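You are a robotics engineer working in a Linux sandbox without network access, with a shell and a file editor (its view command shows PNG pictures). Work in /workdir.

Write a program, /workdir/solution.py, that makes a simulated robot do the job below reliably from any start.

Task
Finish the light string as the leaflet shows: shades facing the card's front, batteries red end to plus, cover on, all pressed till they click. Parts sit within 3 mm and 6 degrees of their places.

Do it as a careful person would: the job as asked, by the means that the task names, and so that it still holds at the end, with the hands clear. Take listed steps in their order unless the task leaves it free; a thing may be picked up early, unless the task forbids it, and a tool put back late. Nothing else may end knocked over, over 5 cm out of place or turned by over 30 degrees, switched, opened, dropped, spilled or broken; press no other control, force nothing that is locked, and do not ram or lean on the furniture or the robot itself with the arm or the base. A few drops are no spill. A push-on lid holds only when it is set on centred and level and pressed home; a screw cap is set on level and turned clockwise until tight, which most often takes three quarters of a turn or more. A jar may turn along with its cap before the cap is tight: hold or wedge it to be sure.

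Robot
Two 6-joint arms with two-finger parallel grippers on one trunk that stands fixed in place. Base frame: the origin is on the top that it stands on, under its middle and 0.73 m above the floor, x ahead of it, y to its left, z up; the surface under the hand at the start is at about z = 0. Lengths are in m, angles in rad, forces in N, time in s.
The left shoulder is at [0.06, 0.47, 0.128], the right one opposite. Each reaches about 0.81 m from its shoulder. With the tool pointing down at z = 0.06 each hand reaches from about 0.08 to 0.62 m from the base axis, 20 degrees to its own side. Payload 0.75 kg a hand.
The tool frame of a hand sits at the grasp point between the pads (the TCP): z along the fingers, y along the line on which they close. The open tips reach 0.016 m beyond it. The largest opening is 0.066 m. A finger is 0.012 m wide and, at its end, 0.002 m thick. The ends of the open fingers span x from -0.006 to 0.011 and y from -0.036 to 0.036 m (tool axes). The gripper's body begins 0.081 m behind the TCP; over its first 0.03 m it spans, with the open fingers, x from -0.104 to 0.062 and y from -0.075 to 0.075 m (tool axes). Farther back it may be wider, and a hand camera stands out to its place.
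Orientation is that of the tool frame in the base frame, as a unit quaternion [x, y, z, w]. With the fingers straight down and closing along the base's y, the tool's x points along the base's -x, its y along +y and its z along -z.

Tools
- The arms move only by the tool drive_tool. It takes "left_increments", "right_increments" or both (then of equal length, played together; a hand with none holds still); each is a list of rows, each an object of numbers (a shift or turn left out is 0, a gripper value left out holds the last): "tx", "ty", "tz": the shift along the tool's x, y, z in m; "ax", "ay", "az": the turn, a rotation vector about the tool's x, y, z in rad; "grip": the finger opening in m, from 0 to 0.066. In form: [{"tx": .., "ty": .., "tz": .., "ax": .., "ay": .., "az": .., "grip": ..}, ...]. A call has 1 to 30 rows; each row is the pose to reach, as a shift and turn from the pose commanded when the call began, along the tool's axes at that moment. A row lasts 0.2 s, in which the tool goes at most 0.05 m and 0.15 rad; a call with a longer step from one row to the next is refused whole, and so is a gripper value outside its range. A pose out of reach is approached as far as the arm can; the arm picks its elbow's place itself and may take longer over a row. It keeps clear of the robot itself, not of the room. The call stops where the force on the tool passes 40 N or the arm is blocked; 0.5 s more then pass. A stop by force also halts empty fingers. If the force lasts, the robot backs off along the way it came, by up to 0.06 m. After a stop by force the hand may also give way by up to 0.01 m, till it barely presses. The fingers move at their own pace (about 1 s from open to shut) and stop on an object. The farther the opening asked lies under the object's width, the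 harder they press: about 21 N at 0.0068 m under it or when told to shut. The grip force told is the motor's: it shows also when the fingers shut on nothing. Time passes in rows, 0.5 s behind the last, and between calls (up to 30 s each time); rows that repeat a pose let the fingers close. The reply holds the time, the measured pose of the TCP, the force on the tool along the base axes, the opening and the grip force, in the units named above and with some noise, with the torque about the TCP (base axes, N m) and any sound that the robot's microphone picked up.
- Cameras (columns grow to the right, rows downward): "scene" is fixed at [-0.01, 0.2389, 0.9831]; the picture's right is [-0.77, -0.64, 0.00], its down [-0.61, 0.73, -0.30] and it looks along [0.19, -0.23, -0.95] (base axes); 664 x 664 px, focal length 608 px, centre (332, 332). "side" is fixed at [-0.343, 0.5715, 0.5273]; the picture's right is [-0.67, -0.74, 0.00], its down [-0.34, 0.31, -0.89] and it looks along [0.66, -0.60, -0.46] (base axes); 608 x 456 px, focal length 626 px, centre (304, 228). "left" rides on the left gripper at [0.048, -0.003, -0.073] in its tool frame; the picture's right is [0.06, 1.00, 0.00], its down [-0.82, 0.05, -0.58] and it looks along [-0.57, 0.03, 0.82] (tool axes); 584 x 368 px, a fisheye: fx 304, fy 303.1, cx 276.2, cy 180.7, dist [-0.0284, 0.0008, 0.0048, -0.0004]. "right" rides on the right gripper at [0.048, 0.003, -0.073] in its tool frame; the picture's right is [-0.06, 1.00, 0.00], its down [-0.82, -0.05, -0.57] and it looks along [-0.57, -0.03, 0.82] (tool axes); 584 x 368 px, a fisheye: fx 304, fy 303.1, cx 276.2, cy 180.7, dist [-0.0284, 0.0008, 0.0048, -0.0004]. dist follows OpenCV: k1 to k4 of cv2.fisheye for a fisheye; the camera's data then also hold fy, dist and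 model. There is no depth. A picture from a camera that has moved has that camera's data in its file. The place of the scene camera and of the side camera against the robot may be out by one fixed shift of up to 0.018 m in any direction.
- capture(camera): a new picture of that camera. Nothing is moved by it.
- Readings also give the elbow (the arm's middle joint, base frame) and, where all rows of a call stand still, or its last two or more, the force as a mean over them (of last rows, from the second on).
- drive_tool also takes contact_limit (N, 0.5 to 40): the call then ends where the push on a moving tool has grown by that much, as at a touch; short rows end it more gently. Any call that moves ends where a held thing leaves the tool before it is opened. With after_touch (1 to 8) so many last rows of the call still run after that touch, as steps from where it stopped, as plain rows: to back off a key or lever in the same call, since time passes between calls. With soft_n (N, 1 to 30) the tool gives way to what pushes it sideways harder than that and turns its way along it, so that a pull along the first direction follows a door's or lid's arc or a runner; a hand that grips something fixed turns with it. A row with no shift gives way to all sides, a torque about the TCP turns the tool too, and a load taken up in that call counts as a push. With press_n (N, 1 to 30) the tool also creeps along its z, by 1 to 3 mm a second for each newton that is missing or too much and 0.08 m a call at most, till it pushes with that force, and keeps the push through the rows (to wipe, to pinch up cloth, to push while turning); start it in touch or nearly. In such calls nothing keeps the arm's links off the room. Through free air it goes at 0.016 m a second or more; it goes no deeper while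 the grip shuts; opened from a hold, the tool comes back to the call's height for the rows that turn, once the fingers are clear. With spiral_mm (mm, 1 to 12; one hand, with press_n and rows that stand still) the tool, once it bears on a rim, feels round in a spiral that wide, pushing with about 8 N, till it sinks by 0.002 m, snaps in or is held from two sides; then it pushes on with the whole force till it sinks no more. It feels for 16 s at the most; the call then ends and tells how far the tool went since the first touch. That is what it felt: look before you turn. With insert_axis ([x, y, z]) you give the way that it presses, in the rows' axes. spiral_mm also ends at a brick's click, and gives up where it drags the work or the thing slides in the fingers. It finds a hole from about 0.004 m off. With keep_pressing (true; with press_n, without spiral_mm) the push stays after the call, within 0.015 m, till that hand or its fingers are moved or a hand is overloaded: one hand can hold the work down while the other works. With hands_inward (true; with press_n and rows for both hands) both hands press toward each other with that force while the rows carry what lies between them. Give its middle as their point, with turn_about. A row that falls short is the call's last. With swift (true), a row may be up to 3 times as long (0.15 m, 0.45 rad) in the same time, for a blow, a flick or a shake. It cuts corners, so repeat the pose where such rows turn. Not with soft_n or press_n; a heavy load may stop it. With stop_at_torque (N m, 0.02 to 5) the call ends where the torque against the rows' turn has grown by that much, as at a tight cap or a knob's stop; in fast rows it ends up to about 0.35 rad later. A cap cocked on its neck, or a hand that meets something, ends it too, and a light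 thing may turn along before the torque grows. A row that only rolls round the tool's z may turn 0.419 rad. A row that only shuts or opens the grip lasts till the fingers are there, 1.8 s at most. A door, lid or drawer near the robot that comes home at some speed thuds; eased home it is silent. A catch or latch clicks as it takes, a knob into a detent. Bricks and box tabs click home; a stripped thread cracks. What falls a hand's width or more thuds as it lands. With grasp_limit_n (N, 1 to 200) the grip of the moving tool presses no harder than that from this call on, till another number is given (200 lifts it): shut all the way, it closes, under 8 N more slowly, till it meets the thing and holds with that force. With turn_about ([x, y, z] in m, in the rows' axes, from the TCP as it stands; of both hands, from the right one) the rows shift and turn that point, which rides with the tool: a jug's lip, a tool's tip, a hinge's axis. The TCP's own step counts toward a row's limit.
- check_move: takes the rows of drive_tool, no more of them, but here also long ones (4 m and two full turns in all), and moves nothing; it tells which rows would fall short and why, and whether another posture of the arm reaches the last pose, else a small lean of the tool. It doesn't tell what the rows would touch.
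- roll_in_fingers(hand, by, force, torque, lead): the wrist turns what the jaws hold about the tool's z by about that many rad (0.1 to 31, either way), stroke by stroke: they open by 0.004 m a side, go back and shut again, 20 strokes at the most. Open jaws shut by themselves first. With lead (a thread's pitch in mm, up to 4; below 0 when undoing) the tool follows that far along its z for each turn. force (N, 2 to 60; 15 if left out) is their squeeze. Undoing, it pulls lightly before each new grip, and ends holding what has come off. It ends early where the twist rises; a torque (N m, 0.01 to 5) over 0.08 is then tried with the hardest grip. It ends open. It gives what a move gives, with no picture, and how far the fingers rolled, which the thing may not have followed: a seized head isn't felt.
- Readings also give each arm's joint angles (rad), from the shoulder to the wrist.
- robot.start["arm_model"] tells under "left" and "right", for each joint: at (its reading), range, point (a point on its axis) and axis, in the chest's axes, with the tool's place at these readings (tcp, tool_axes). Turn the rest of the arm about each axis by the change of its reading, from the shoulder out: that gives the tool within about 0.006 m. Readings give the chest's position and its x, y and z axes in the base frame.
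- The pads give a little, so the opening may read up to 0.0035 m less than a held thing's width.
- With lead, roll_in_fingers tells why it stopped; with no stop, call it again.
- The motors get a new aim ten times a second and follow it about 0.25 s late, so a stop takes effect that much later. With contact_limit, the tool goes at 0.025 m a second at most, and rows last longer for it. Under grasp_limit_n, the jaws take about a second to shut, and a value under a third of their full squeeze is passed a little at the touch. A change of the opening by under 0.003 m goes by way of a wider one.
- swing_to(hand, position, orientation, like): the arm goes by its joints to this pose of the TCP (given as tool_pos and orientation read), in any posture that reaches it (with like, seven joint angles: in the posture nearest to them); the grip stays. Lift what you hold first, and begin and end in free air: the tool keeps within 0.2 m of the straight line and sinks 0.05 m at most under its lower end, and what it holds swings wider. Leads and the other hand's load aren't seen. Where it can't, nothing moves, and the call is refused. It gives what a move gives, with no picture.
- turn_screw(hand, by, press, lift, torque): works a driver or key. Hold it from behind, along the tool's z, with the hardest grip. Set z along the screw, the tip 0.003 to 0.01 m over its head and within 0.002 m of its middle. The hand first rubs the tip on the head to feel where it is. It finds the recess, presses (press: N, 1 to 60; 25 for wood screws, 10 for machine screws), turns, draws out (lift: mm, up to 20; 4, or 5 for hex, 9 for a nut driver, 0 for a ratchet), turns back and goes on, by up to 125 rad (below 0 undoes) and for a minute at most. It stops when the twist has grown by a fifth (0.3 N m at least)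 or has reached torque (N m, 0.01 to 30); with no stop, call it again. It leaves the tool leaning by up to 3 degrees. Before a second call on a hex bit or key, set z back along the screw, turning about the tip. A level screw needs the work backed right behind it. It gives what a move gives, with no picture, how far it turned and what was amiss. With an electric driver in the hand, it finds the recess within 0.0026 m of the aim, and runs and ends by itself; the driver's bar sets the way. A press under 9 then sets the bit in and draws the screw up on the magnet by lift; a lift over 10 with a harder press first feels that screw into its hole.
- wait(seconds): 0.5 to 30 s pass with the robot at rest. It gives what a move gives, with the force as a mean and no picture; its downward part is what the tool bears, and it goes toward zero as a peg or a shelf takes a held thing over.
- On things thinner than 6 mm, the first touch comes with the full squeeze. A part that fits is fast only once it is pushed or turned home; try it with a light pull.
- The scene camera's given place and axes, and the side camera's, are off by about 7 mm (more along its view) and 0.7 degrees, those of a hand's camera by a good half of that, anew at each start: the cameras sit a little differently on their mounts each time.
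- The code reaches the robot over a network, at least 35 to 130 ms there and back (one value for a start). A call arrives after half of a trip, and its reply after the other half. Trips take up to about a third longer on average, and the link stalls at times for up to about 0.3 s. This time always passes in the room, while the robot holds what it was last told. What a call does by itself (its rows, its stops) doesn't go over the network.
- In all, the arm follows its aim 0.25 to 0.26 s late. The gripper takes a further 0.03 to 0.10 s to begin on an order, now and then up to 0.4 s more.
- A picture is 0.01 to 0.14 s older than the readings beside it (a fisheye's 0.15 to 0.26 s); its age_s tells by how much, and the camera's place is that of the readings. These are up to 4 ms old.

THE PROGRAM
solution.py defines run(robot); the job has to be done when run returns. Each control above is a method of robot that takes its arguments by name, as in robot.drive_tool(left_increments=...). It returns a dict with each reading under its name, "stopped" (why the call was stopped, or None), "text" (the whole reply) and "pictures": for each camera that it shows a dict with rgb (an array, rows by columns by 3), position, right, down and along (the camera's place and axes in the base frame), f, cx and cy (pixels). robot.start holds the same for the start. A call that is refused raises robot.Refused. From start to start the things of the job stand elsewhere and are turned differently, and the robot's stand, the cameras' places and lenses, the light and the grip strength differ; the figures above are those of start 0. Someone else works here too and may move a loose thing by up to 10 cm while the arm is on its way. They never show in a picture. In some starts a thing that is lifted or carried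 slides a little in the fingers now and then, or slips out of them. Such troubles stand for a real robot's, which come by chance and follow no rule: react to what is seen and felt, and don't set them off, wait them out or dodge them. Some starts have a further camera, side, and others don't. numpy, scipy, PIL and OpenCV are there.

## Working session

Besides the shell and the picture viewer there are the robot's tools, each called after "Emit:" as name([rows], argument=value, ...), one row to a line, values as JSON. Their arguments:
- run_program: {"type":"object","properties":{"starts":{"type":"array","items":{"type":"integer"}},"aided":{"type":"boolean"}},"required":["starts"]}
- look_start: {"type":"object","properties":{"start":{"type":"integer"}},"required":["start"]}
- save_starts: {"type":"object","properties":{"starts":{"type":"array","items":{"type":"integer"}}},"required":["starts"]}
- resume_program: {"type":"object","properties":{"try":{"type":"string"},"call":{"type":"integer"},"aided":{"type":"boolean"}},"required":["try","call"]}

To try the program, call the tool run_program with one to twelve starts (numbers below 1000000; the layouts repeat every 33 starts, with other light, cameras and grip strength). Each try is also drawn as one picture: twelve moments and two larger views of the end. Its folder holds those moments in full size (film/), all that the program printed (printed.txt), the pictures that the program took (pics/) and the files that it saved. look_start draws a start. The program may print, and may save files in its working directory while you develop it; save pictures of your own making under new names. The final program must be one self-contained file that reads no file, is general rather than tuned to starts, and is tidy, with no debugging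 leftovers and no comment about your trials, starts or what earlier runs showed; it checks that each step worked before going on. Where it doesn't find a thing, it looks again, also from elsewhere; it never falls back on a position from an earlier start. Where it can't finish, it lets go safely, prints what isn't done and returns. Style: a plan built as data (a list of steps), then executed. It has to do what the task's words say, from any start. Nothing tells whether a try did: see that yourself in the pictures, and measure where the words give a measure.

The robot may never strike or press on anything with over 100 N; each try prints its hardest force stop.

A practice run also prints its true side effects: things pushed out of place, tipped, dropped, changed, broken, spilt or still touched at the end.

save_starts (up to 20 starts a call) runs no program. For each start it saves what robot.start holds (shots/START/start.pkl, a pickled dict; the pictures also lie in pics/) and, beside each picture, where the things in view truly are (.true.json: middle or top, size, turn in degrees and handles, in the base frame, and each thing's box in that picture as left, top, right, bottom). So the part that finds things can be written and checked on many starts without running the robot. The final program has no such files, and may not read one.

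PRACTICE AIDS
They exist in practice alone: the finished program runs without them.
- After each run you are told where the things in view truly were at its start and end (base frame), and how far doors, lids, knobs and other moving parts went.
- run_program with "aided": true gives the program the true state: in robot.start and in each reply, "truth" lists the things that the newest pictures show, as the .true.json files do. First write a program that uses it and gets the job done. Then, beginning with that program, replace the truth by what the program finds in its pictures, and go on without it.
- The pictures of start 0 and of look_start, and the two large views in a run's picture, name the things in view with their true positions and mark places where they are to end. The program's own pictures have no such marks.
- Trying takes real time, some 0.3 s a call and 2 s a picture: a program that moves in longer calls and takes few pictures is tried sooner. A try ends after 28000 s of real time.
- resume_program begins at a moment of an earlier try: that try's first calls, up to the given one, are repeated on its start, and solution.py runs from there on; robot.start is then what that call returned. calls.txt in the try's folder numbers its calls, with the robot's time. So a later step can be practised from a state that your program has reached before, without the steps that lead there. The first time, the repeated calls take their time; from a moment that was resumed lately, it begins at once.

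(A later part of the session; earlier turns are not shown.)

View /workdir/tmp/a.png

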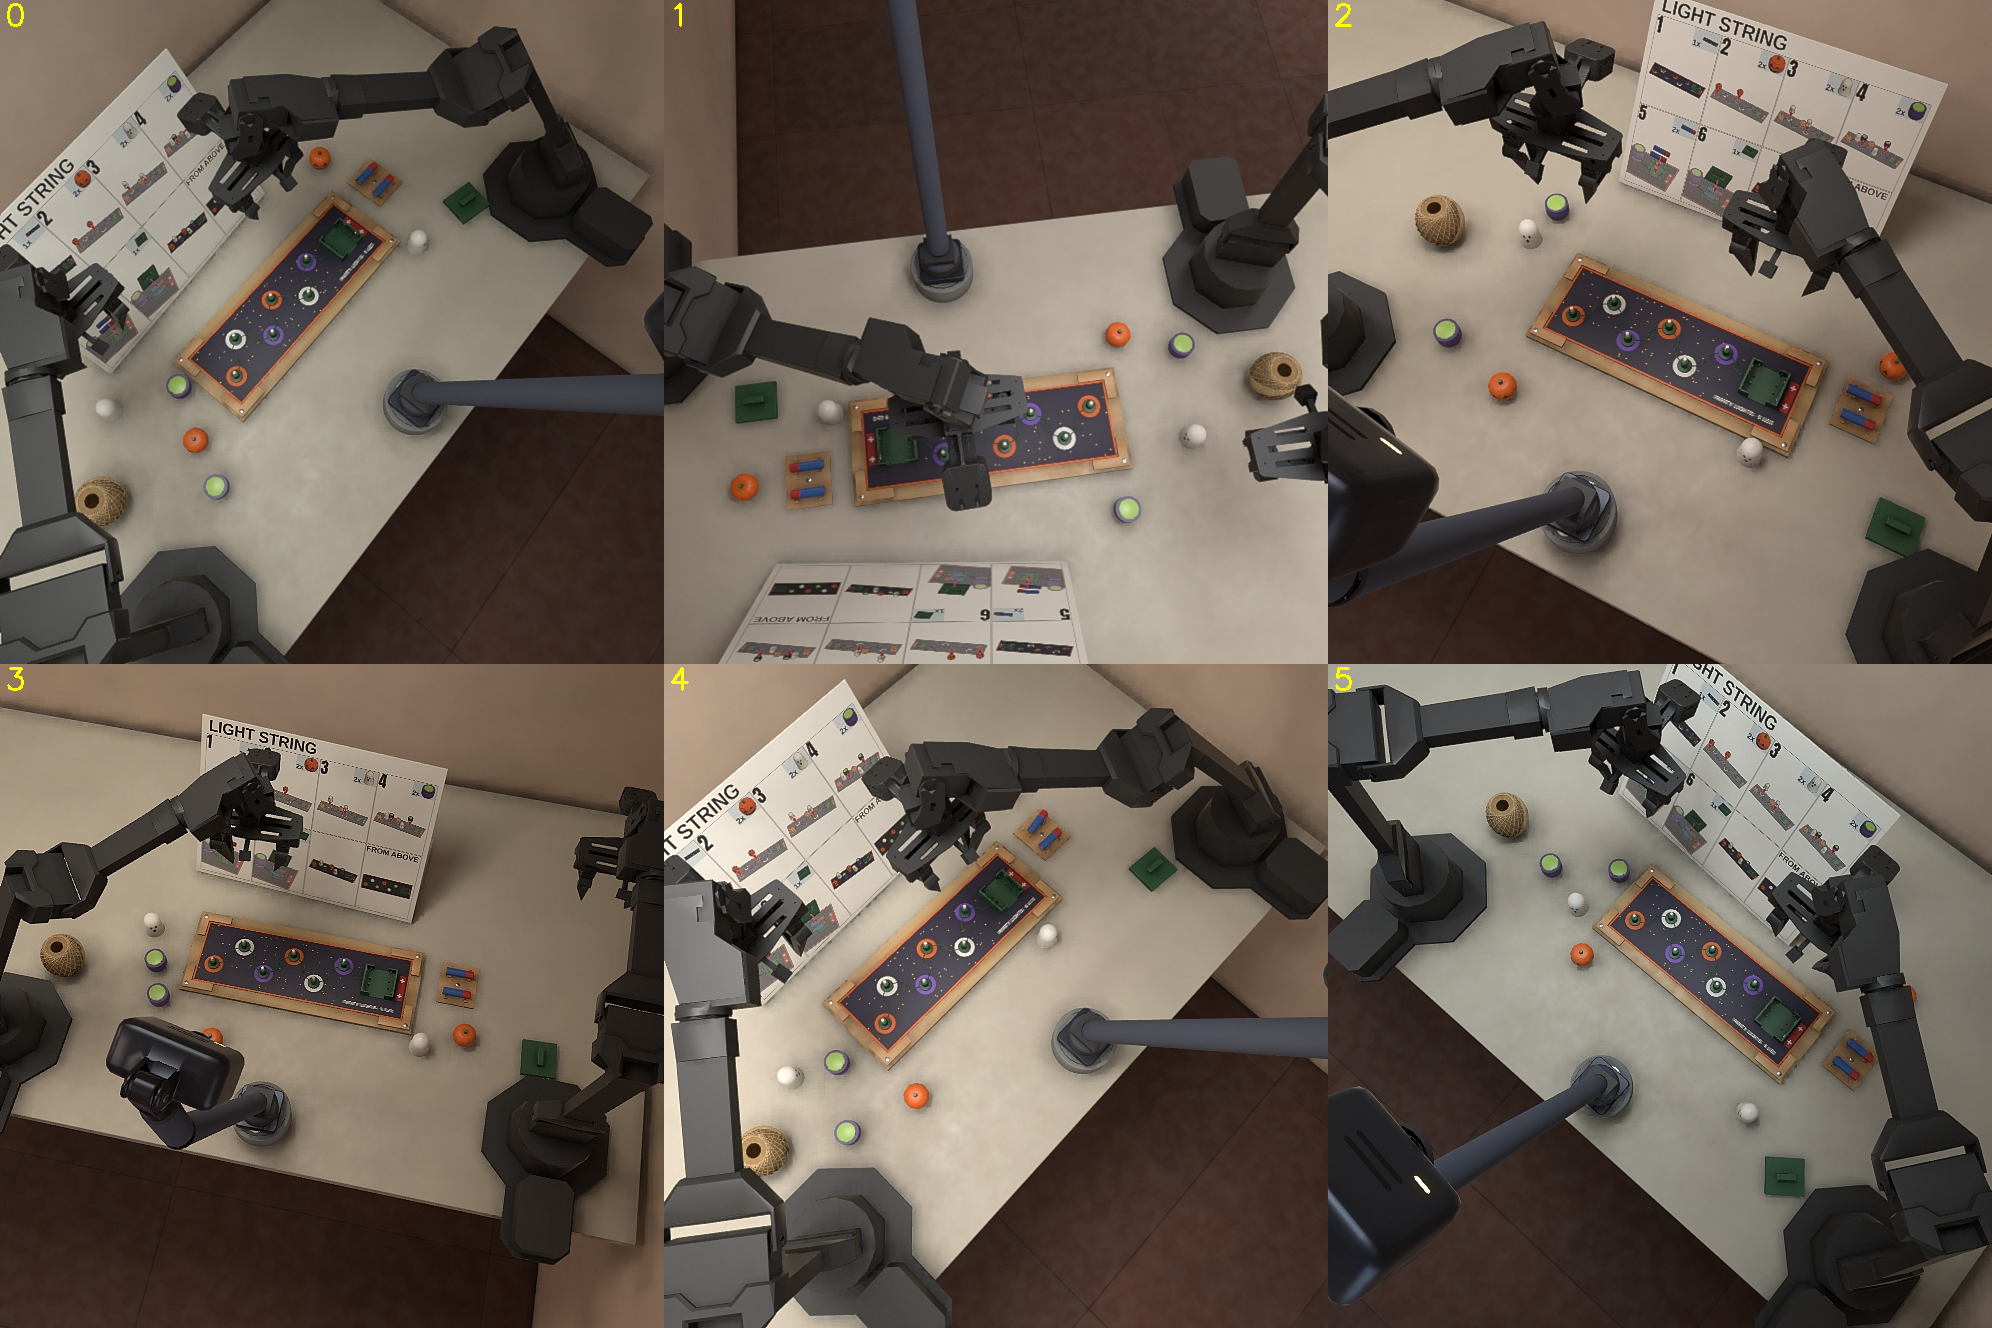

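View /workdir/tmp/b.png

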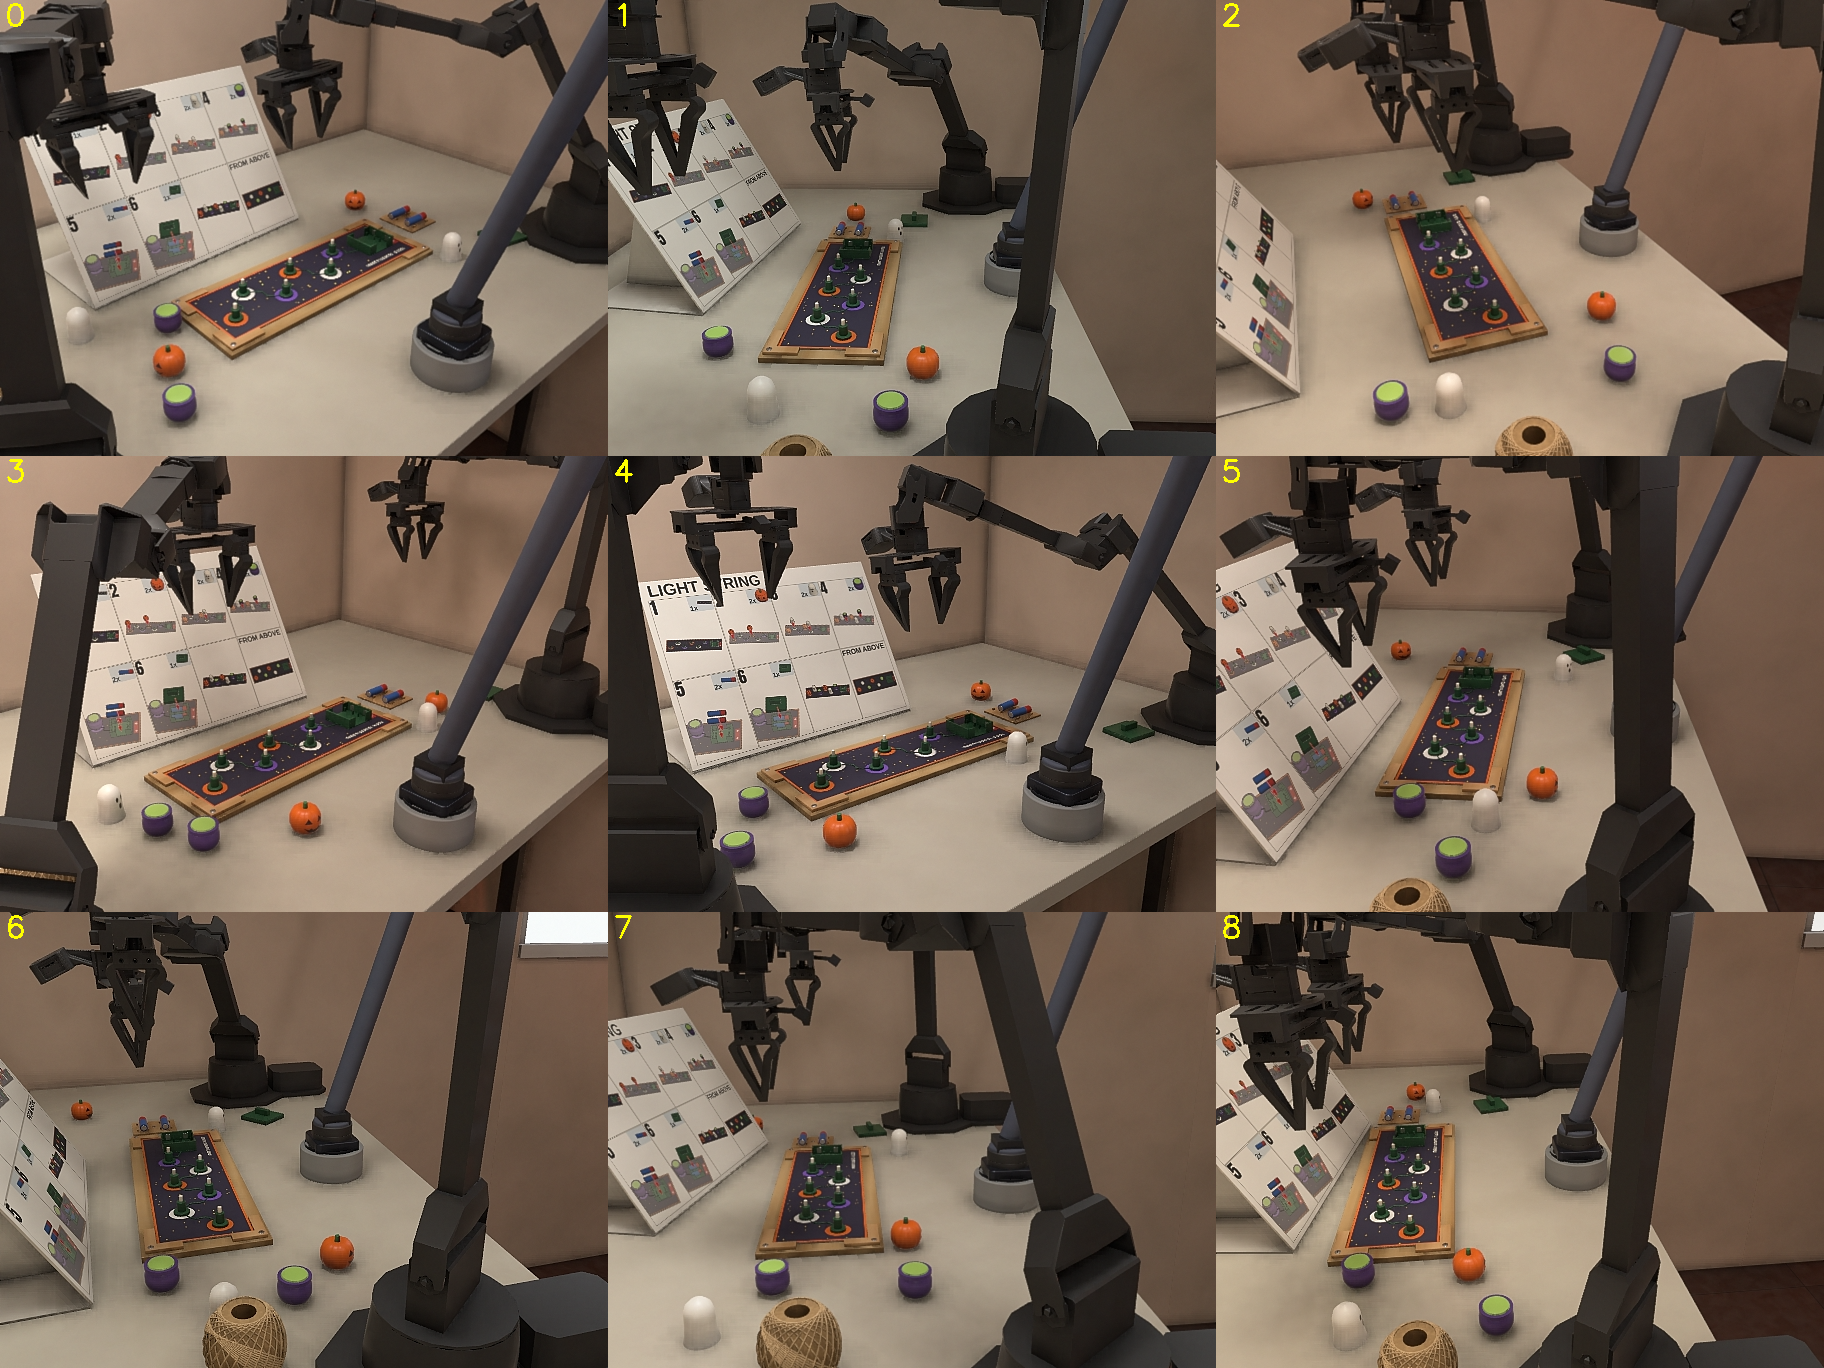

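```bash
cd /workdir
cat > explore_lib.py <<'E'
import numpy as np, pickle, time
from scipy.spatial.transform import Rotation as Rot
DOWN=np.diag([-1.,1,-1])
def Rz(a): return Rot.from_rotvec([0,0,a]).as_matrix()
def Ry(a): return Rot.from_rotvec([0,a,0]).as_matrix()
def Rx(a): return Rot.from_rotvec([a,0,0]).as_matrix()
class Bot:
    def __init__(s,robot):
        s.r=robot; s.last=robot.start; s.n=0; s.log=[]
    def pose(s,h):
        return np.array(s.last[h+'_tool_pos']),Rot.from_quat(s.last[h+'_orientation']).as_matrix()
    def rel(s,h,dp,dr=(0,0,0),grip=None,speed=.04,hold=0,**kw):
        dp=np.array(dp,float);dr=np.array(dr,float)
        n=int(max(1,np.ceil(np.linalg.norm(dp)/speed),np.ceil(np.linalg.norm(dr)/.14)))
        rows=[]
        for i in list(range(1,n+1))+[n]*hold:
            a=dp*i/n;b=dr*i/n
            row=dict(tx=a[0],ty=a[1],tz=a[2],ax=b[0],ay=b[1],az=b[2])
            row={k:float(v) for k,v in row.items()}
            if grip is not None: row['grip']=grip
            rows.append(row)
        s.last=s.r.drive_tool(**{h+'_increments':rows},**kw)
        s.log.append(dict(kind='move',h=h,dp=dp,dr=dr,kw=kw,reply={k:v for k,v in s.last.items() if k!='pictures'},pics=list(s.last.get('pictures',{}))))
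        return s.last
    def go(s,h,p,R,grip=None,it=1,**kw):
        for _ in range(it):
            p0,R0=s.pose(h)
            s.rel(h,R0.T@(np.array(p)-p0),Rot.from_matrix(R0.T@R).as_rotvec(),grip,**kw)
            p0,R0=s.pose(h)
            print(h,'go',np.round(p,4),'err mm',np.round((p0-p)*1e3,1),'deg',np.round(np.degrees(Rot.from_matrix(R0@R.T).as_rotvec()),2),'F',s.last[h+'_force'],s.last['stopped'],list(s.last.get('pictures',{})))
    def cap(s,c,tag=''):
        r=s.r.capture(camera=c)
        s.log.append(dict(kind='cap',c=c,tag=tag,reply=r))
        return r
    def save(s,name='log.pkl'):
        pickle.dump(s.log,open(name,'wb'))
E
cat explore_lib.py > solution.py; cat >> solution.py <<'E'
def run(robot):
    b=Bot(robot)
    print([m for m in dir(robot) if not m.startswith('_')])
    b.go('left',[.25,.33,.2],DOWN)
    print(b.last['text']); print({k:v for k,v in b.last.items() if k not in('text','pictures')})
    b.go('right',[.3,-.05,.2],DOWN,it=2)
    for y in (-.05,.08):
        b.go('right',[.38,y,.20],Ry(-.35)@DOWN)
        r=b.cap('right','leaf')
    print(r['text'],r.keys())
    b.go('right',[.38,.08,.13],Ry(-.35)@DOWN); b.cap('right','leaf')
    b.go('right',[.38,-.05,.13],Ry(-.35)@DOWN); b.cap('right','leaf')
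    b.go('right',[.25,-.02,.10],DOWN); b.cap('right','card')
    b.go('right',[.265,-.15,.07],DOWN); b.cap('right','box')
    b.go('right',[.265,-.15,.045],DOWN); b.cap('right','box')
    b.go('right',[.265,-.15,.08],DOWN)
    b.go('right',[.287,-.287,.08],DOWN)
    b.go('right',[.287,-.287,.04],DOWN); b.cap('right','bat')
    b.go('right',[.287,-.287,.08],DOWN)
    b.go('right',[.17,-.234,.08],DOWN); b.cap('right','ghost')
    b.go('right',[.151,-.359,.08],DOWN)
    b.go('right',[.151,-.359,.05],DOWN); b.cap('right','cover')
    b.go('right',[.2,-.359,.2],DOWN)
    b.go('left',[.312,.223,.10],DOWN)
    b.go('left',[.312,.223,.06],DOWN); b.cap('left','cauldron')
    b.go('left',[.312,.223,.10],DOWN)
    b.go('left',[.27,.10,.10],DOWN)
    b.go('left',[.27,.10,.06],DOWN); b.cap('left','bulbs')
    b.go('left',[.25,.3,.2],DOWN)
    b.cap('scene'); b.cap('side')
    b.save()
E
```

```text
(no output)
```

Emit:
run_program(starts=[0], aided=true)

```text
start 0: the program ran to its end; ended at 30 s after 38 calls; force stops 0; side effects: none; picture: runs/004_start0/film.png
truly, at the start (base frame, m): pumpkin shade middle [0.231, 0.269, 0.02], turned 175.0 degrees; ghost shade middle [0.17, -0.234, 0.022], turned -85.0 degrees; cauldron shade middle [0.157, 0.301, 0.017], turned -120.0 degrees; pumpkin shade middle [0.412, -0.254, 0.02], turned -137.0 degrees; ghost shade middle [0.374, 0.323, 0.022], turned 52.0 degrees; cauldron shade middle [0.312, 0.223, 0.017], turned -76.0 degrees; battery middle [0.287, -0.287, 0.011], turned -90.0 degrees; battery middle [0.327, -0.287, 0.011], turned -90.0 degrees; battery cover middle [0.151, -0.359, 0.011], turned -103.0 degrees; light string card middle [0.275, -0.01, 0.024], turned -90.0 degrees; leaflet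 middle [0.528, 0.077, 0.133], turned -86.0 degrees; ball of twine middle [0.274, 0.428, 0.036], turned -111.0 degrees
truly, at the end (base frame, m): pumpkin shade middle [0.231, 0.269, 0.02], turned 175.0 degrees; ghost shade middle [0.17, -0.234, 0.022], turned -85.0 degrees; cauldron shade middle [0.157, 0.301, 0.017], turned -120.0 degrees; pumpkin shade middle [0.412, -0.254, 0.02], turned -137.0 degrees; ghost shade middle [0.374, 0.323, 0.022], turned 52.0 degrees; cauldron shade middle [0.312, 0.223, 0.017], turned -76.0 degrees; battery middle [0.287, -0.287, 0.011], turned -90.0 degrees; battery middle [0.327, -0.287, 0.011], turned -90.0 degrees; battery cover middle [0.151, -0.359, 0.011], turned -103.0 degrees; ball of twine middle [0.274, 0.428, 0.036], turned -111.0 degrees; light string card middle [0.275, -0.01, 0.024], turned -90.0 degrees; leaflet middle [0.528, 0.077, 0.133], turned -86.0 degrees
 'foot_top_z': [0.0, 0.265]}]}
right go [ 0.3  -0.05  0.2 ] err mm [ 1.6  0.8 -5. ] deg [-0.57  0.34  0.11] F [5.3, 7.5, 1.8] None []
right go [ 0.3  -0.05  0.2 ] err mm [ 0.9 -0.6 -0.5] deg [-0.11  0.11  0.  ] F [4.3, 6.8, 2.4] None []
right go [ 0.38 -0.05  0.2 ] err mm [-4.6  0.3  8.3] deg [ 0.9  -0.34  0.16] F [0.7, 1.2, 1.0] None []
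right go [0.38 0.08 0.2 ] err mm [  0.  -65.5   2.8] deg [ 0.08 -0.23 -0.45] F [-2.2, -4.5, -1.7] None []
taken dict_keys(['stopped', 'text', 'taken', 'truth', 'pictures'])
right go [0.38 0.08 0.13] err mm [ -0.3 -61.6  64.1] deg [-0.21 -0.1  -0.15] F [-1.4, -4.7, -1.3] None []
right go [ 0.38 -0.05  0.13] err mm [-1.6  5.7 -8.5] deg [-0.15  0.47  0.21] F [3.1, 6.8, 0.2] None []
right go [ 0.25 -0.02  0.1 ] err mm [ 3.5 -1.4  0. ] deg [ 0.11 -0.8  -0.11] F [3.3, 6.6, -0.2] None []
right go [ 0.265 -0.15   0.07 ] err mm [-3.1  2.9  2.3] deg [0.23 0.34 0.11] F [1.8, 4.5, 0.0] None []
right go [ 0.265 -0.15   0.045] err mm [-0.3  0.6  8.3] deg [ 1.03 -0.46 -0.11] F [-0.8, 0.4, 1.7] None []
right go [ 0.265 -0.15   0.08 ] err mm [ -2.5  -5.6 -13.2] deg [-1.26  0.69  0.23] F [0.0, -1.4, -3.0] None []
right go [ 0.287 -0.287  0.08 ] err mm [4.1 4.8 5.4] deg [ 0.69 -0.23  0.  ] F [3.1, 3.0, -0.8] None []
right go [ 0.287 -0.287  0.04 ] err mm [-0.6  0.7  5.1] deg [ 0.92 -0.46  0.  ] F [0.6, 0.7, 1.2] None []
right go [ 0.287 -0.287  0.08 ] err mm [ -3.2  -3.6 -10.5] deg [-0.92  1.15 -0.34] F [-0.7, -0.1, -2.9] None []
right go [ 0.17  -0.234  0.08 ] err mm [4.5 1.8 3.8] deg [ 0.34 -1.03 -0.23] F [1.2, 3.0, -1.0] None []
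right go [ 0.151 -0.359  0.08 ] err mm [ 2.  13.6  2.1] deg [ 0.34 -0.34  0.23] F [0.9, 2.6, 0.1] None []
right go [ 0.151 -0.359  0.05 ] err mm [ 1.8 13.4 31.9] deg [ 0.34 -0.34  0.23] F [0.5, 3.1, 0.1] None []
right go [ 0.2   -0.359  0.2  ] err mm [-3.4 -1.8 -5.3] deg [-0.34  0.46  0.  ] F [-2.9, -1.1, -2.2] None []
left go [0.312 0.223 0.1  ] err mm [-2.1  4.1  1.3] deg [0.23 0.23 0.11] F [-3.7, 3.2, -0.7] None []
left go [0.312 0.223 0.06 ] err mm [ 6.  -4.9  5.1] deg [-0.57 -0.69  0.23] F [1.1, -0.4, 2.0] None []
left go [0.312 0.223 0.1  ] err mm [ -3.3   3.8 -12.5] deg [0.92 0.92 0.11] F [-0.4, 0.1, -3.2] None []
left go [0.27 0.1  0.1 ] err mm [-0.4  0.   7. ] deg [-0.23 -0.34 -0.23] F [-2.0, 5.0, -0.2] None []
left go [0.27 0.1  0.06] err mm [ 2.1 -4.   6. ] deg [-0.92 -0.8  -0.23] F [0.6, -0.2, 2.1] None []
left go [0.25 0.3  0.2 ] err mm [-0.4 -3.  -2.4] deg [0.34 0.34 0.34] F [1.8, -2.5, 1.7] None []
```

```bash
cd /workdir; ls runs/004_start0 runs/004_start0/pics; head -c 2200 runs/004_start0/printed.txt; echo; cat runs/004_start0/calls.txt | cut -c1-200 | head -12; python3 - <<'E'
import pickle
L=pickle.load(open('runs/004_start0/log.pkl','rb'))
for l in L:
    if l['kind']=='move':
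        t=l['reply']['text']
        print(t.split('\n')[0][:300], '|', [x for x in t.split('\n') if not x.startswith(('left_','right_','chest','clock'))], l['reply']['clock'])
E
```

```text
runs/004_start0:
calls.txt
film
film.png
log.pkl
pics
printed.txt
solution.py

runs/004_start0/pics:
000_left.json
000_left.png
000_right.json
000_right.png
000_scene.json
000_scene.png
000_side.json
000_side.png
005_right.json
005_right.png
008_right.json
008_right.png
010_right.json
010_right.png
012_right.json
012_right.png
014_right.json
014_right.png
017_right.json
017_right.png
019_right.json
019_right.png
023_right.json
023_right.png
027_right.json
027_right.png
030_right.json
030_right.png
035_left.json
035_left.png
040_left.json
040_left.png
042_scene.json
042_scene.png
043_side.json
043_side.png
['Refused', 'start']
left go [0.25 0.33 0.2 ] err mm [ 2.7 -1.2  1.1] deg [ 0.11 -0.34 -0.23] F [2.6, -0.7, 1.4] None []
clock: 1.4
left_tool_pos: [0.2527, 0.3288, 0.2011]
left_orientation: [0.002, 1.0, 0.001, 0.003]
left_force: [2.6, -0.7, 1.4]
left_moment: [0.0, 0.06, -0.06]
left_gripper_width: 0.0661
left_grasp_force: 0.0
left_joint angles: [0.635, -0.396, 0.0, 2.056, -0.003, 1.478, 0.628]
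left_elbow: [0.0099, 0.5084, 0.4288]
right_tool_pos: [0.3459, -0.0595, 0.2126]
right_orientation: [-0.004, 1.0, -0.009, -0.006]
right_force: [1.6, 2.4, 1.0]
right_moment: [-0.04, 0.01, 0.02]
right_gripper_width: 0.0664
right_grasp_force: 0.0
right_joint angles: [0.962, 0.567, 0.0, 0.791, 0.002, 1.805, 0.953]
right_elbow: [0.1798, -0.2937, 0.3511]
left joints allow a turn about the tool's z of: [3.665, -2.269]
chest position: [-0.0001, 0.0001, 0.1279]
chest axes: [[1.0, 0.0, 0.0], [0.0, 1.0, 0.0], [0.0, 0.0, 1.0]]
{'stopped': None, 'clock': 1.4, 'left_tool_pos': [0.2527, 0.3288, 0.2011], 'left_orientation': [0.002, 1.0, 0.001, 0.003], 'left_force': [2.6, -0.7, 1.4], 'left_moment': [0.0, 0.06, -0.06], 'left_gripper_width': 0.0661, 'left_grasp_force': 0.0, 'left_joint angles': [0.635, -0.396, 0.0, 2.056, -0.003, 1.478, 0.628], 'left_elbow': [0.0099, 0.5084, 0.4288], 'right_tool_pos': [0.3459, -0.0595, 0.2126], 'right_orientation': [-0.004, 1.0, -0.009, -0.006], 'right_force': [1.6, 2.4, 1.0], 'right_moment': [-0.04, 0.01, 0.02], 'right_gripper_width': 0.0664, 'right_grasp_force': 0.0, 'right_joint angles': [0.962, 0.567, 0.0, 0.791, 0.002, 1.805, 0.953], 'right_elbow': [0.1798, -0.2937, 0.3511], "left joints allow a turn about the tool's z of": [3.665, -2.269], 'chest position': [-0.0001, 0.0001, 0.1279], 'chest axes': [[1.0, 0.0, 0.0], [0.0, 1.0, 0.0], [0.0, 0.0, 1.0]], 'truth': [{'name': 'pumpkin shade', 'centre': [0.231, 0.269, 0.02], 'size': [0.04, 0.04, 0.039], 'yaw': 175.0, 'tilt': 0, 'foot_top_z': [0.0, 0.039]}, {'name': 'ghost shade', 'centre': [0.17, -0.234, 0.022], 'size': [0.036, 0.036, 0.044], 'yaw': -85.0, 'tilt': 0, 'foot_top_z': [0.0, 0.044]}, {'name': 'cauldron shade', 'centre': [0.157, 0.301, 0.017], 'size': [0.038, 0.038, 0.033], 'yaw': -120.0, 'tilt': 0,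 'fo
1 1.4 s drive_tool
2 2.4 s drive_tool
3 3.2 s drive_tool
4 4.5 s drive_tool
5 4.6 s capture
6 5.8 s drive_tool
7 5.9 s capture
8 6.7 s drive_tool
9 6.8 s capture
10 8.2 s drive_tool
11 8.3 s capture
12 9.8 s drive_tool
clock: 1.4 | ["left joints allow a turn about the tool's z of: [3.665, -2.269]"] 1.4
clock: 2.4 | ["right joints allow a turn about the tool's z of: [1.92, -4.014]"] 2.4
clock: 3.2 | ["right joints allow a turn about the tool's z of: [1.92, -4.014]"] 3.2
clock: 4.5 | ["right joints allow a turn about the tool's z of: [1.92, -4.014]"] 4.5
clock: 5.8 | ['right hand out of reach, approached as far as the arm can: row 3 (row 3: the arm is stretched; short by 0.031 m and 0.0 rad)', "right joints allow a turn about the tool's z of: [2.094, -4.014]"] 5.8
clock: 6.7 | ['right hand out of reach, approached as far as the arm can: row 1 (row 1: the arm is stretched; short by 0.022 m and 0.0 rad)', "right joints allow a turn about the tool's z of: [1.92, -4.014]"] 6.7
clock: 8.2 | ["right joints allow a turn about the tool's z of: [1.92, -4.014]"] 8.2
clock: 9.8 | ["right joints allow a turn about the tool's z of: [1.745, -4.189]"] 9.8
clock: 11.3 | ["right joints allow a turn about the tool's z of: [1.92, -4.014]"] 11.3
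clock: 12.2 | ["right joints allow a turn about the tool's z of: [1.92, -4.014]"] 12.2
clock: 13.1 | ["right joints allow a turn about the tool's z of: [1.92, -4.014]"] 13.1
clock: 14.5 | ["right joints allow a turn about the tool's z of: [2.269, -3.665]"] 14.5
clock: 15.5 | ["right joints allow a turn about the tool's z of: [2.269, -3.665]"] 15.5
clock: 16.4 | ["right joints allow a turn about the tool's z of: [2.269, -3.665]"] 16.4
clock: 17.8 | ["right joints allow a turn about the tool's z of: [1.92, -4.189]"] 17.8
clock: 19.3 | ["right hand out of reach, approached as far as the arm can: row 4 (row 4: the arm would meet the robot's body; short by 0.012 m and 0.0 rad)", "right joints allow a turn about the tool's z of: [0.0, -2.094]"] 19.3
clock: 20.1 | ["right hand out of reach, approached as far as the arm can: row 1 (row 1: the arm would meet the robot's body; short by 0.035 m and 0.017 rad)", "right joints allow a turn about the tool's z of: [0.0, -2.094]"] 20.1
clock: 21.6 | ["right joints allow a turn about the tool's z of: [2.269, -3.665]"] 21.6
clock: 23.0 | ["left joints allow a turn about the tool's z of: [3.84, -2.269]"] 23.0
clock: 24.0 | ["left joints allow a turn about the tool's z of: [3.84, -2.269]"] 24.0
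clock: 24.9 | ["left joints allow a turn about the tool's z of: [3.84, -2.269]"] 24.9
clock: 26.3 | ["left joints allow a turn about the tool's z of: [4.014, -1.92]"] 26.3
clock: 27.3 | ["left joints allow a turn about the tool's z of: [4.014, -1.92]"] 27.3
clock: 29.4 | ["left joints allow a turn about the tool's z of: [3.665, -2.269]"] 29.4
```

```bash
cd /workdir; cat > tmp/mont.py <<'E'
import sys,cv2,numpy as np,os
out=sys.argv[1]; n=int(sys.argv[2]); sc=float(sys.argv[3]); fs=sys.argv[4:]
ims=[]
for f in fs:
    im=cv2.imread(f); im=cv2.resize(im,None,fx=sc,fy=sc,interpolation=cv2.INTER_CUBIC if sc>1 else cv2.INTER_AREA)
    cv2.putText(im,os.path.basename(f)[:-4],(5,16),0,.55,(0,255,255),1); ims.append(im)
h=max(i.shape[0] for i in ims);w=max(i.shape[1] for i in ims)
r=(len(ims)+n-1)//n
S=np.zeros((r*h,n*w,3),np.uint8)
for k,im in enumerate(ims): S[k//n*h:k//n*h+im.shape[0],k%n*w:k%n*w+im.shape[1]]=im
cv2.imwrite(out,S)
E
P=runs/004_start0/pics; python3 - <<'E'
import cv2
P='runs/004_start0/pics/'
for n in ('008','012'):
    im=cv2.imread(P+n+'_right.png'); cv2.imwrite(f'tmp/l{n}.png',im[::-1,::-1])
E
python3 tmp/mont.py tmp/a.png 2 1.6 tmp/l008.png tmp/l012.png; python3 tmp/mont.py tmp/b.png 2 1.5 $P/014_right.png $P/019_right.png $P/023_right.png $P/027_right.png $P/030_right.png $P/035_left.png $P/040_left.png
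```

```text
(no output)
```

View /workdir/tmp/a.png

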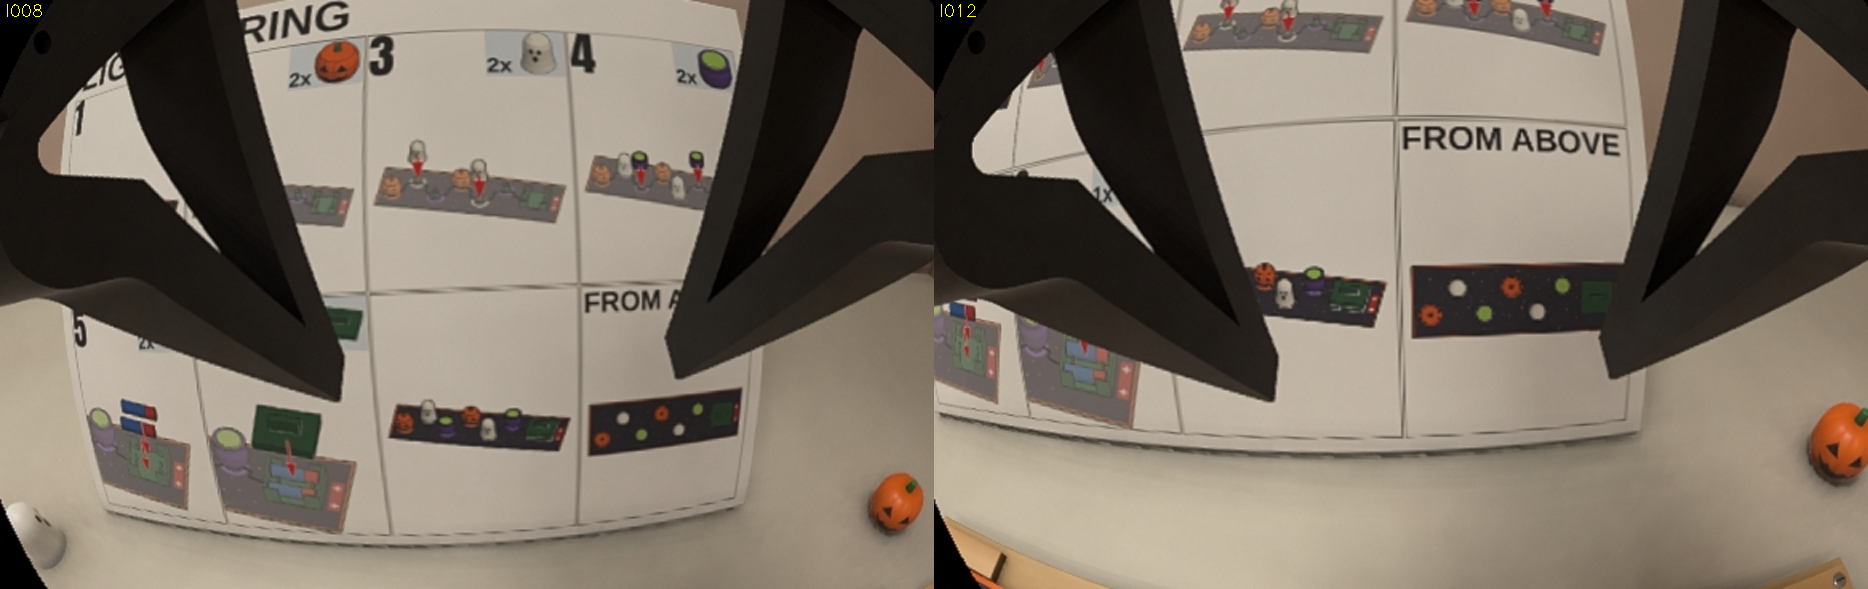

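View /workdir/tmp/b.png

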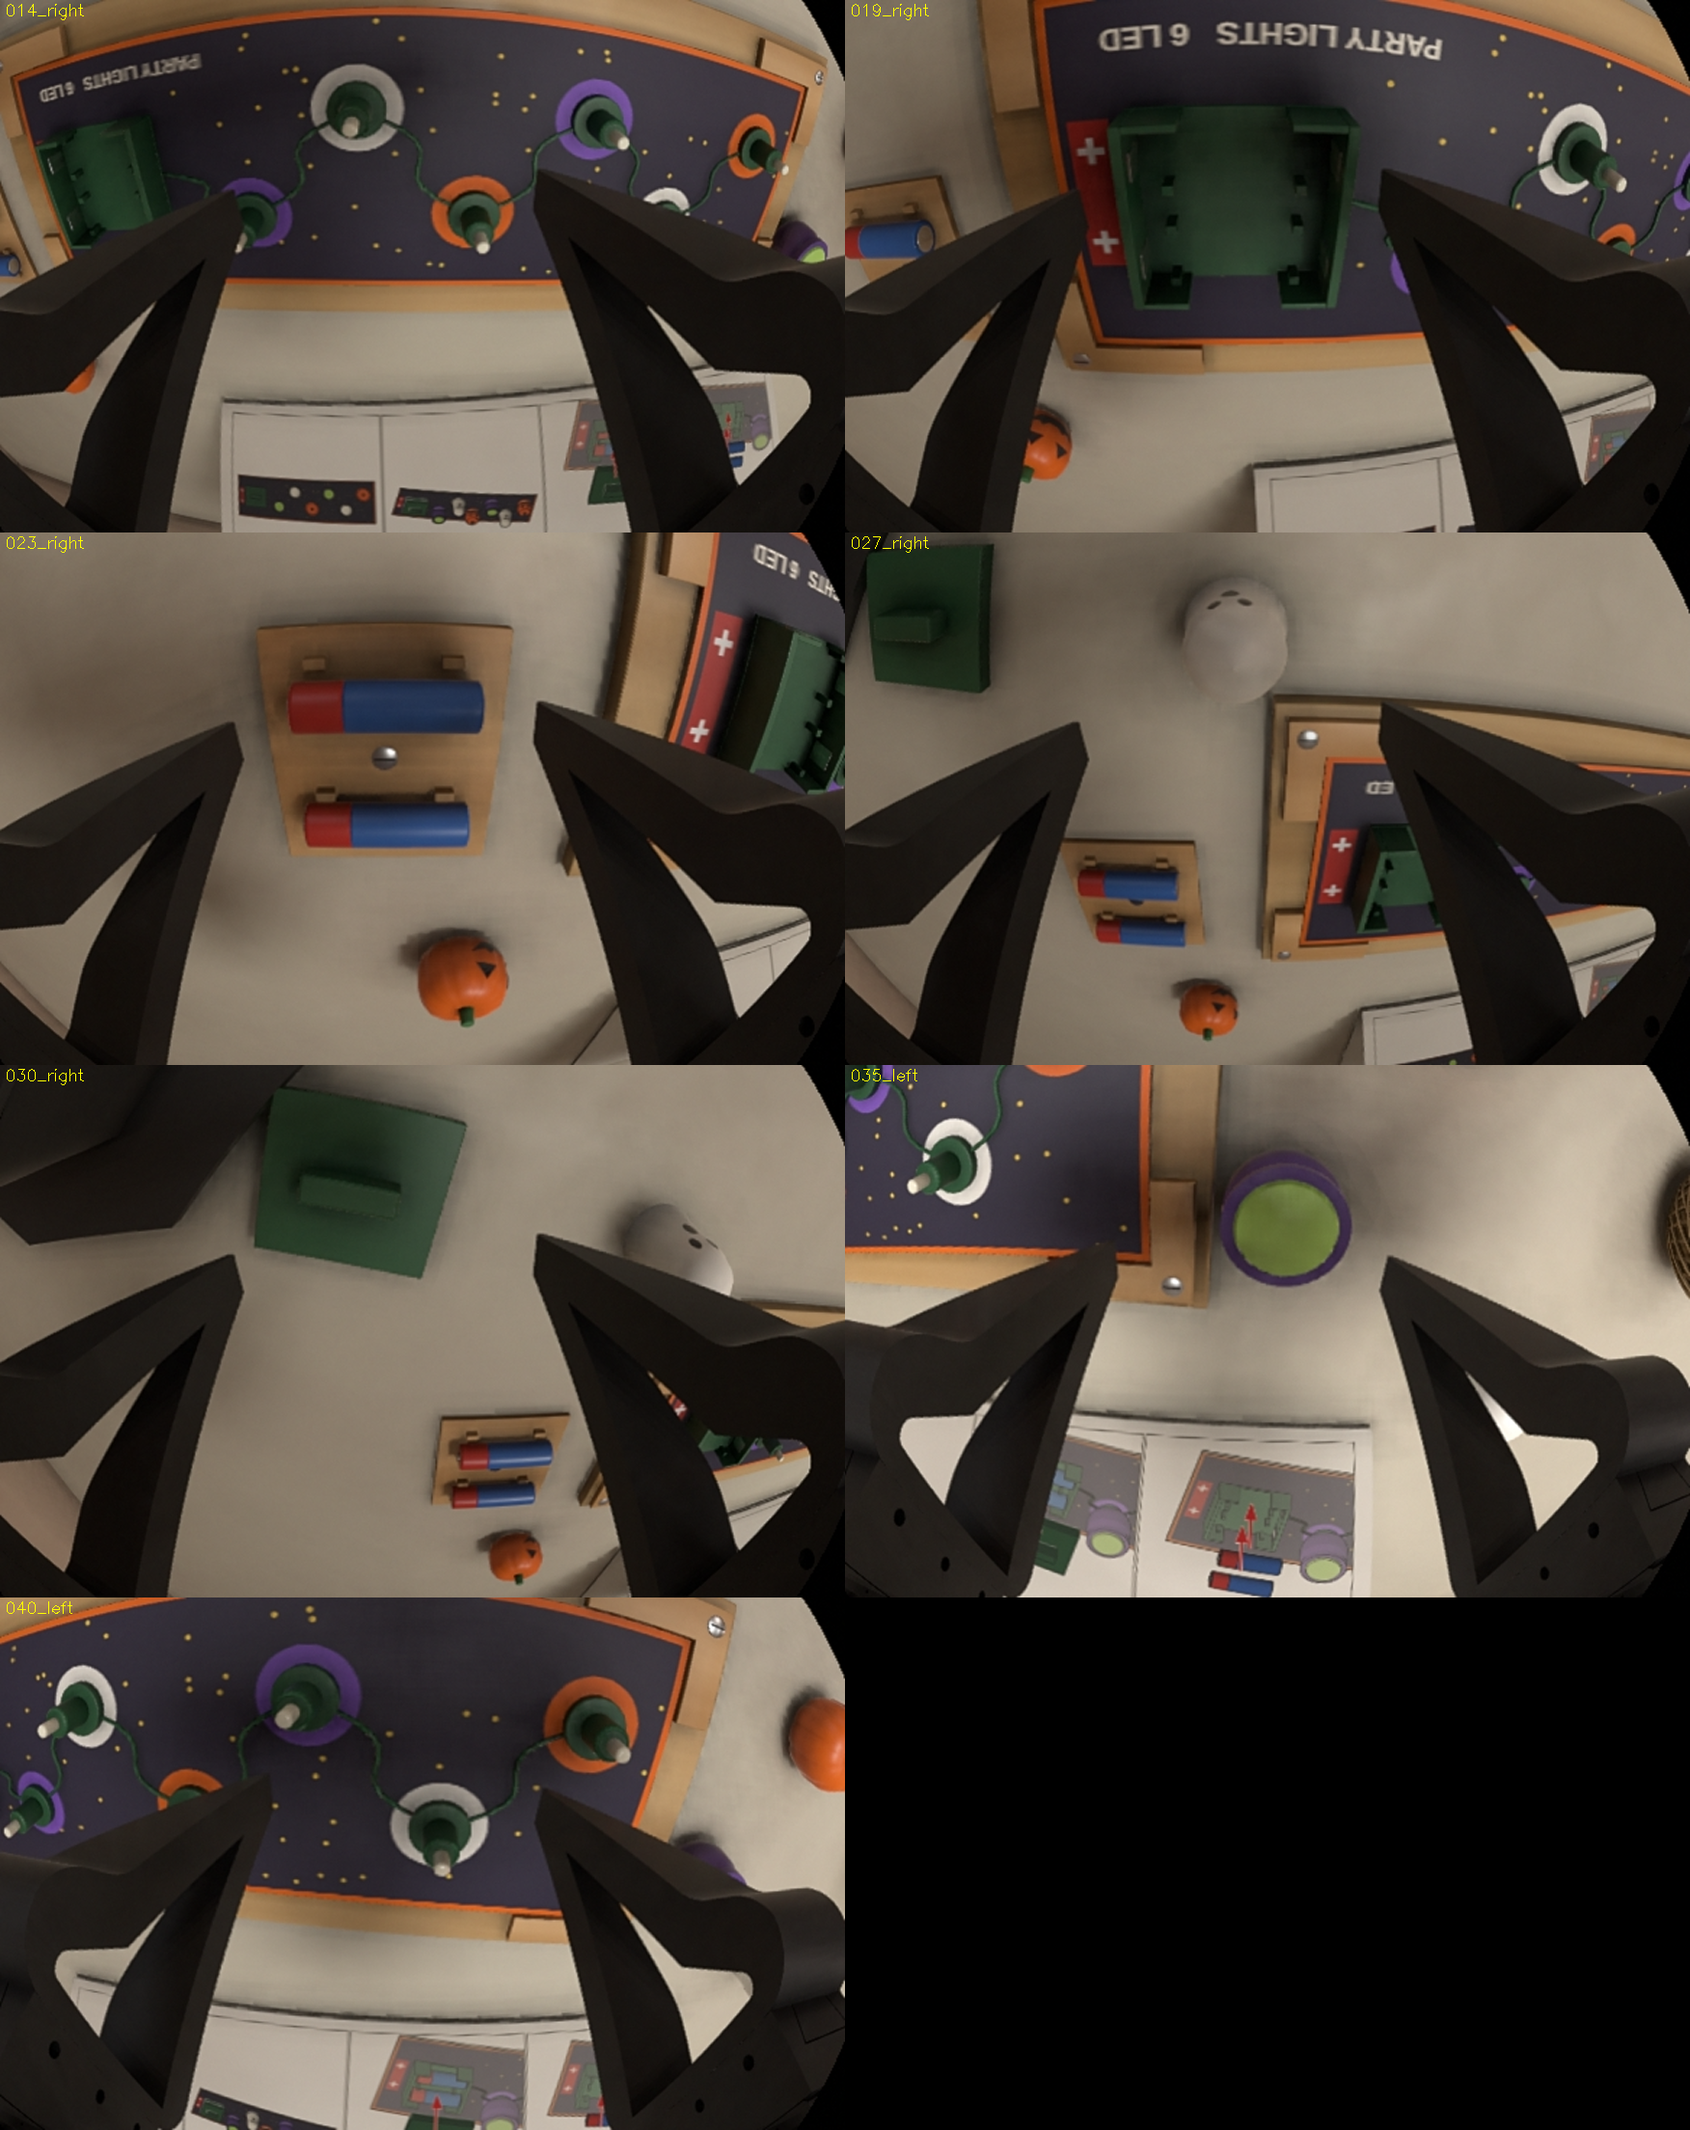

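```bash
cd /workdir
cat explore_lib.py > solution.py; cat >> solution.py <<'E'
def run(robot):
    b=Bot(robot)
    b.go('left',[.25,.35,.2],DOWN)
    b.go('right',[.27,-.08,.09],DOWN,it=2)
    for ax in range(3):
        for sgn,n in ((1,10),(-1,20),(1,10)):
            for i in range(n):
                d=np.zeros(3); d[ax]=.0015*sgn
                b.rel('right',d)
            b.cap('right','step')
    for i in range(3):
        b.last=robot.wait(seconds=2); b.log.append(dict(kind='wait',reply=b.last))
    for sgn,n in ((1,5),(-1,10),(1,5)):
        for i in range(n): b.rel('right',[0,0,0],[0,0,.01*sgn])
        b.cap('right','step')
    for p,yaw in (([.27,-.02,.12],0),([.30,-.12,.12],0),([.30,-.16,.07],0),([.25,-.10,.07],0),([.29,-.04,.07],0),([.275,-.15,.08],.8),([.275,-.15,.08],1.57),([.275,-.15,.045],1.57),([.275,-.1,.1],1.57),([.275,-.12,.1],0),([.275,-.12,.1],-.8),([.275,-.12,.1],-1.57),([.275,-.15,.05],-1.57),([.275,-.15,.1],-1.57),([.25,-.25,.15],0),([.2,-.2,.08],.5),([.38,-.2,.12],1.2)):
        b.go('right',p,Rz(yaw)@DOWN,it=2); b.cap('right','card')
    b.go('right',[.25,-.35,.2],DOWN)
    for p,yaw in (([.27,.1,.15],0),([.27,.02,.12],0),([.30,.12,.12],0),([.30,.12,.07],0),([.25,.14,.07],0),([.29,.04,.07],0),([.25,-.03,.07],0),([.275,.12,.08],-.8),([.275,.12,.08],-1.57),([.275,.12,.1],0),([.275,.1,.1],.8),([.275,.1,.1],1.57),([.25,.25,.15],0),([.2,.2,.1],-.5),([.36,.25,.12],-1.2)):
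        b.go('left',p,Rz(yaw)@DOWN,it=2); b.cap('left','card')
    b.go('left',[.25,.35,.2],DOWN)
    b.cap('scene'); b.cap('side')
    b.log.append(dict(kind='start',reply=robot.start))
    b.save()
E
```

```text
(no output)
```

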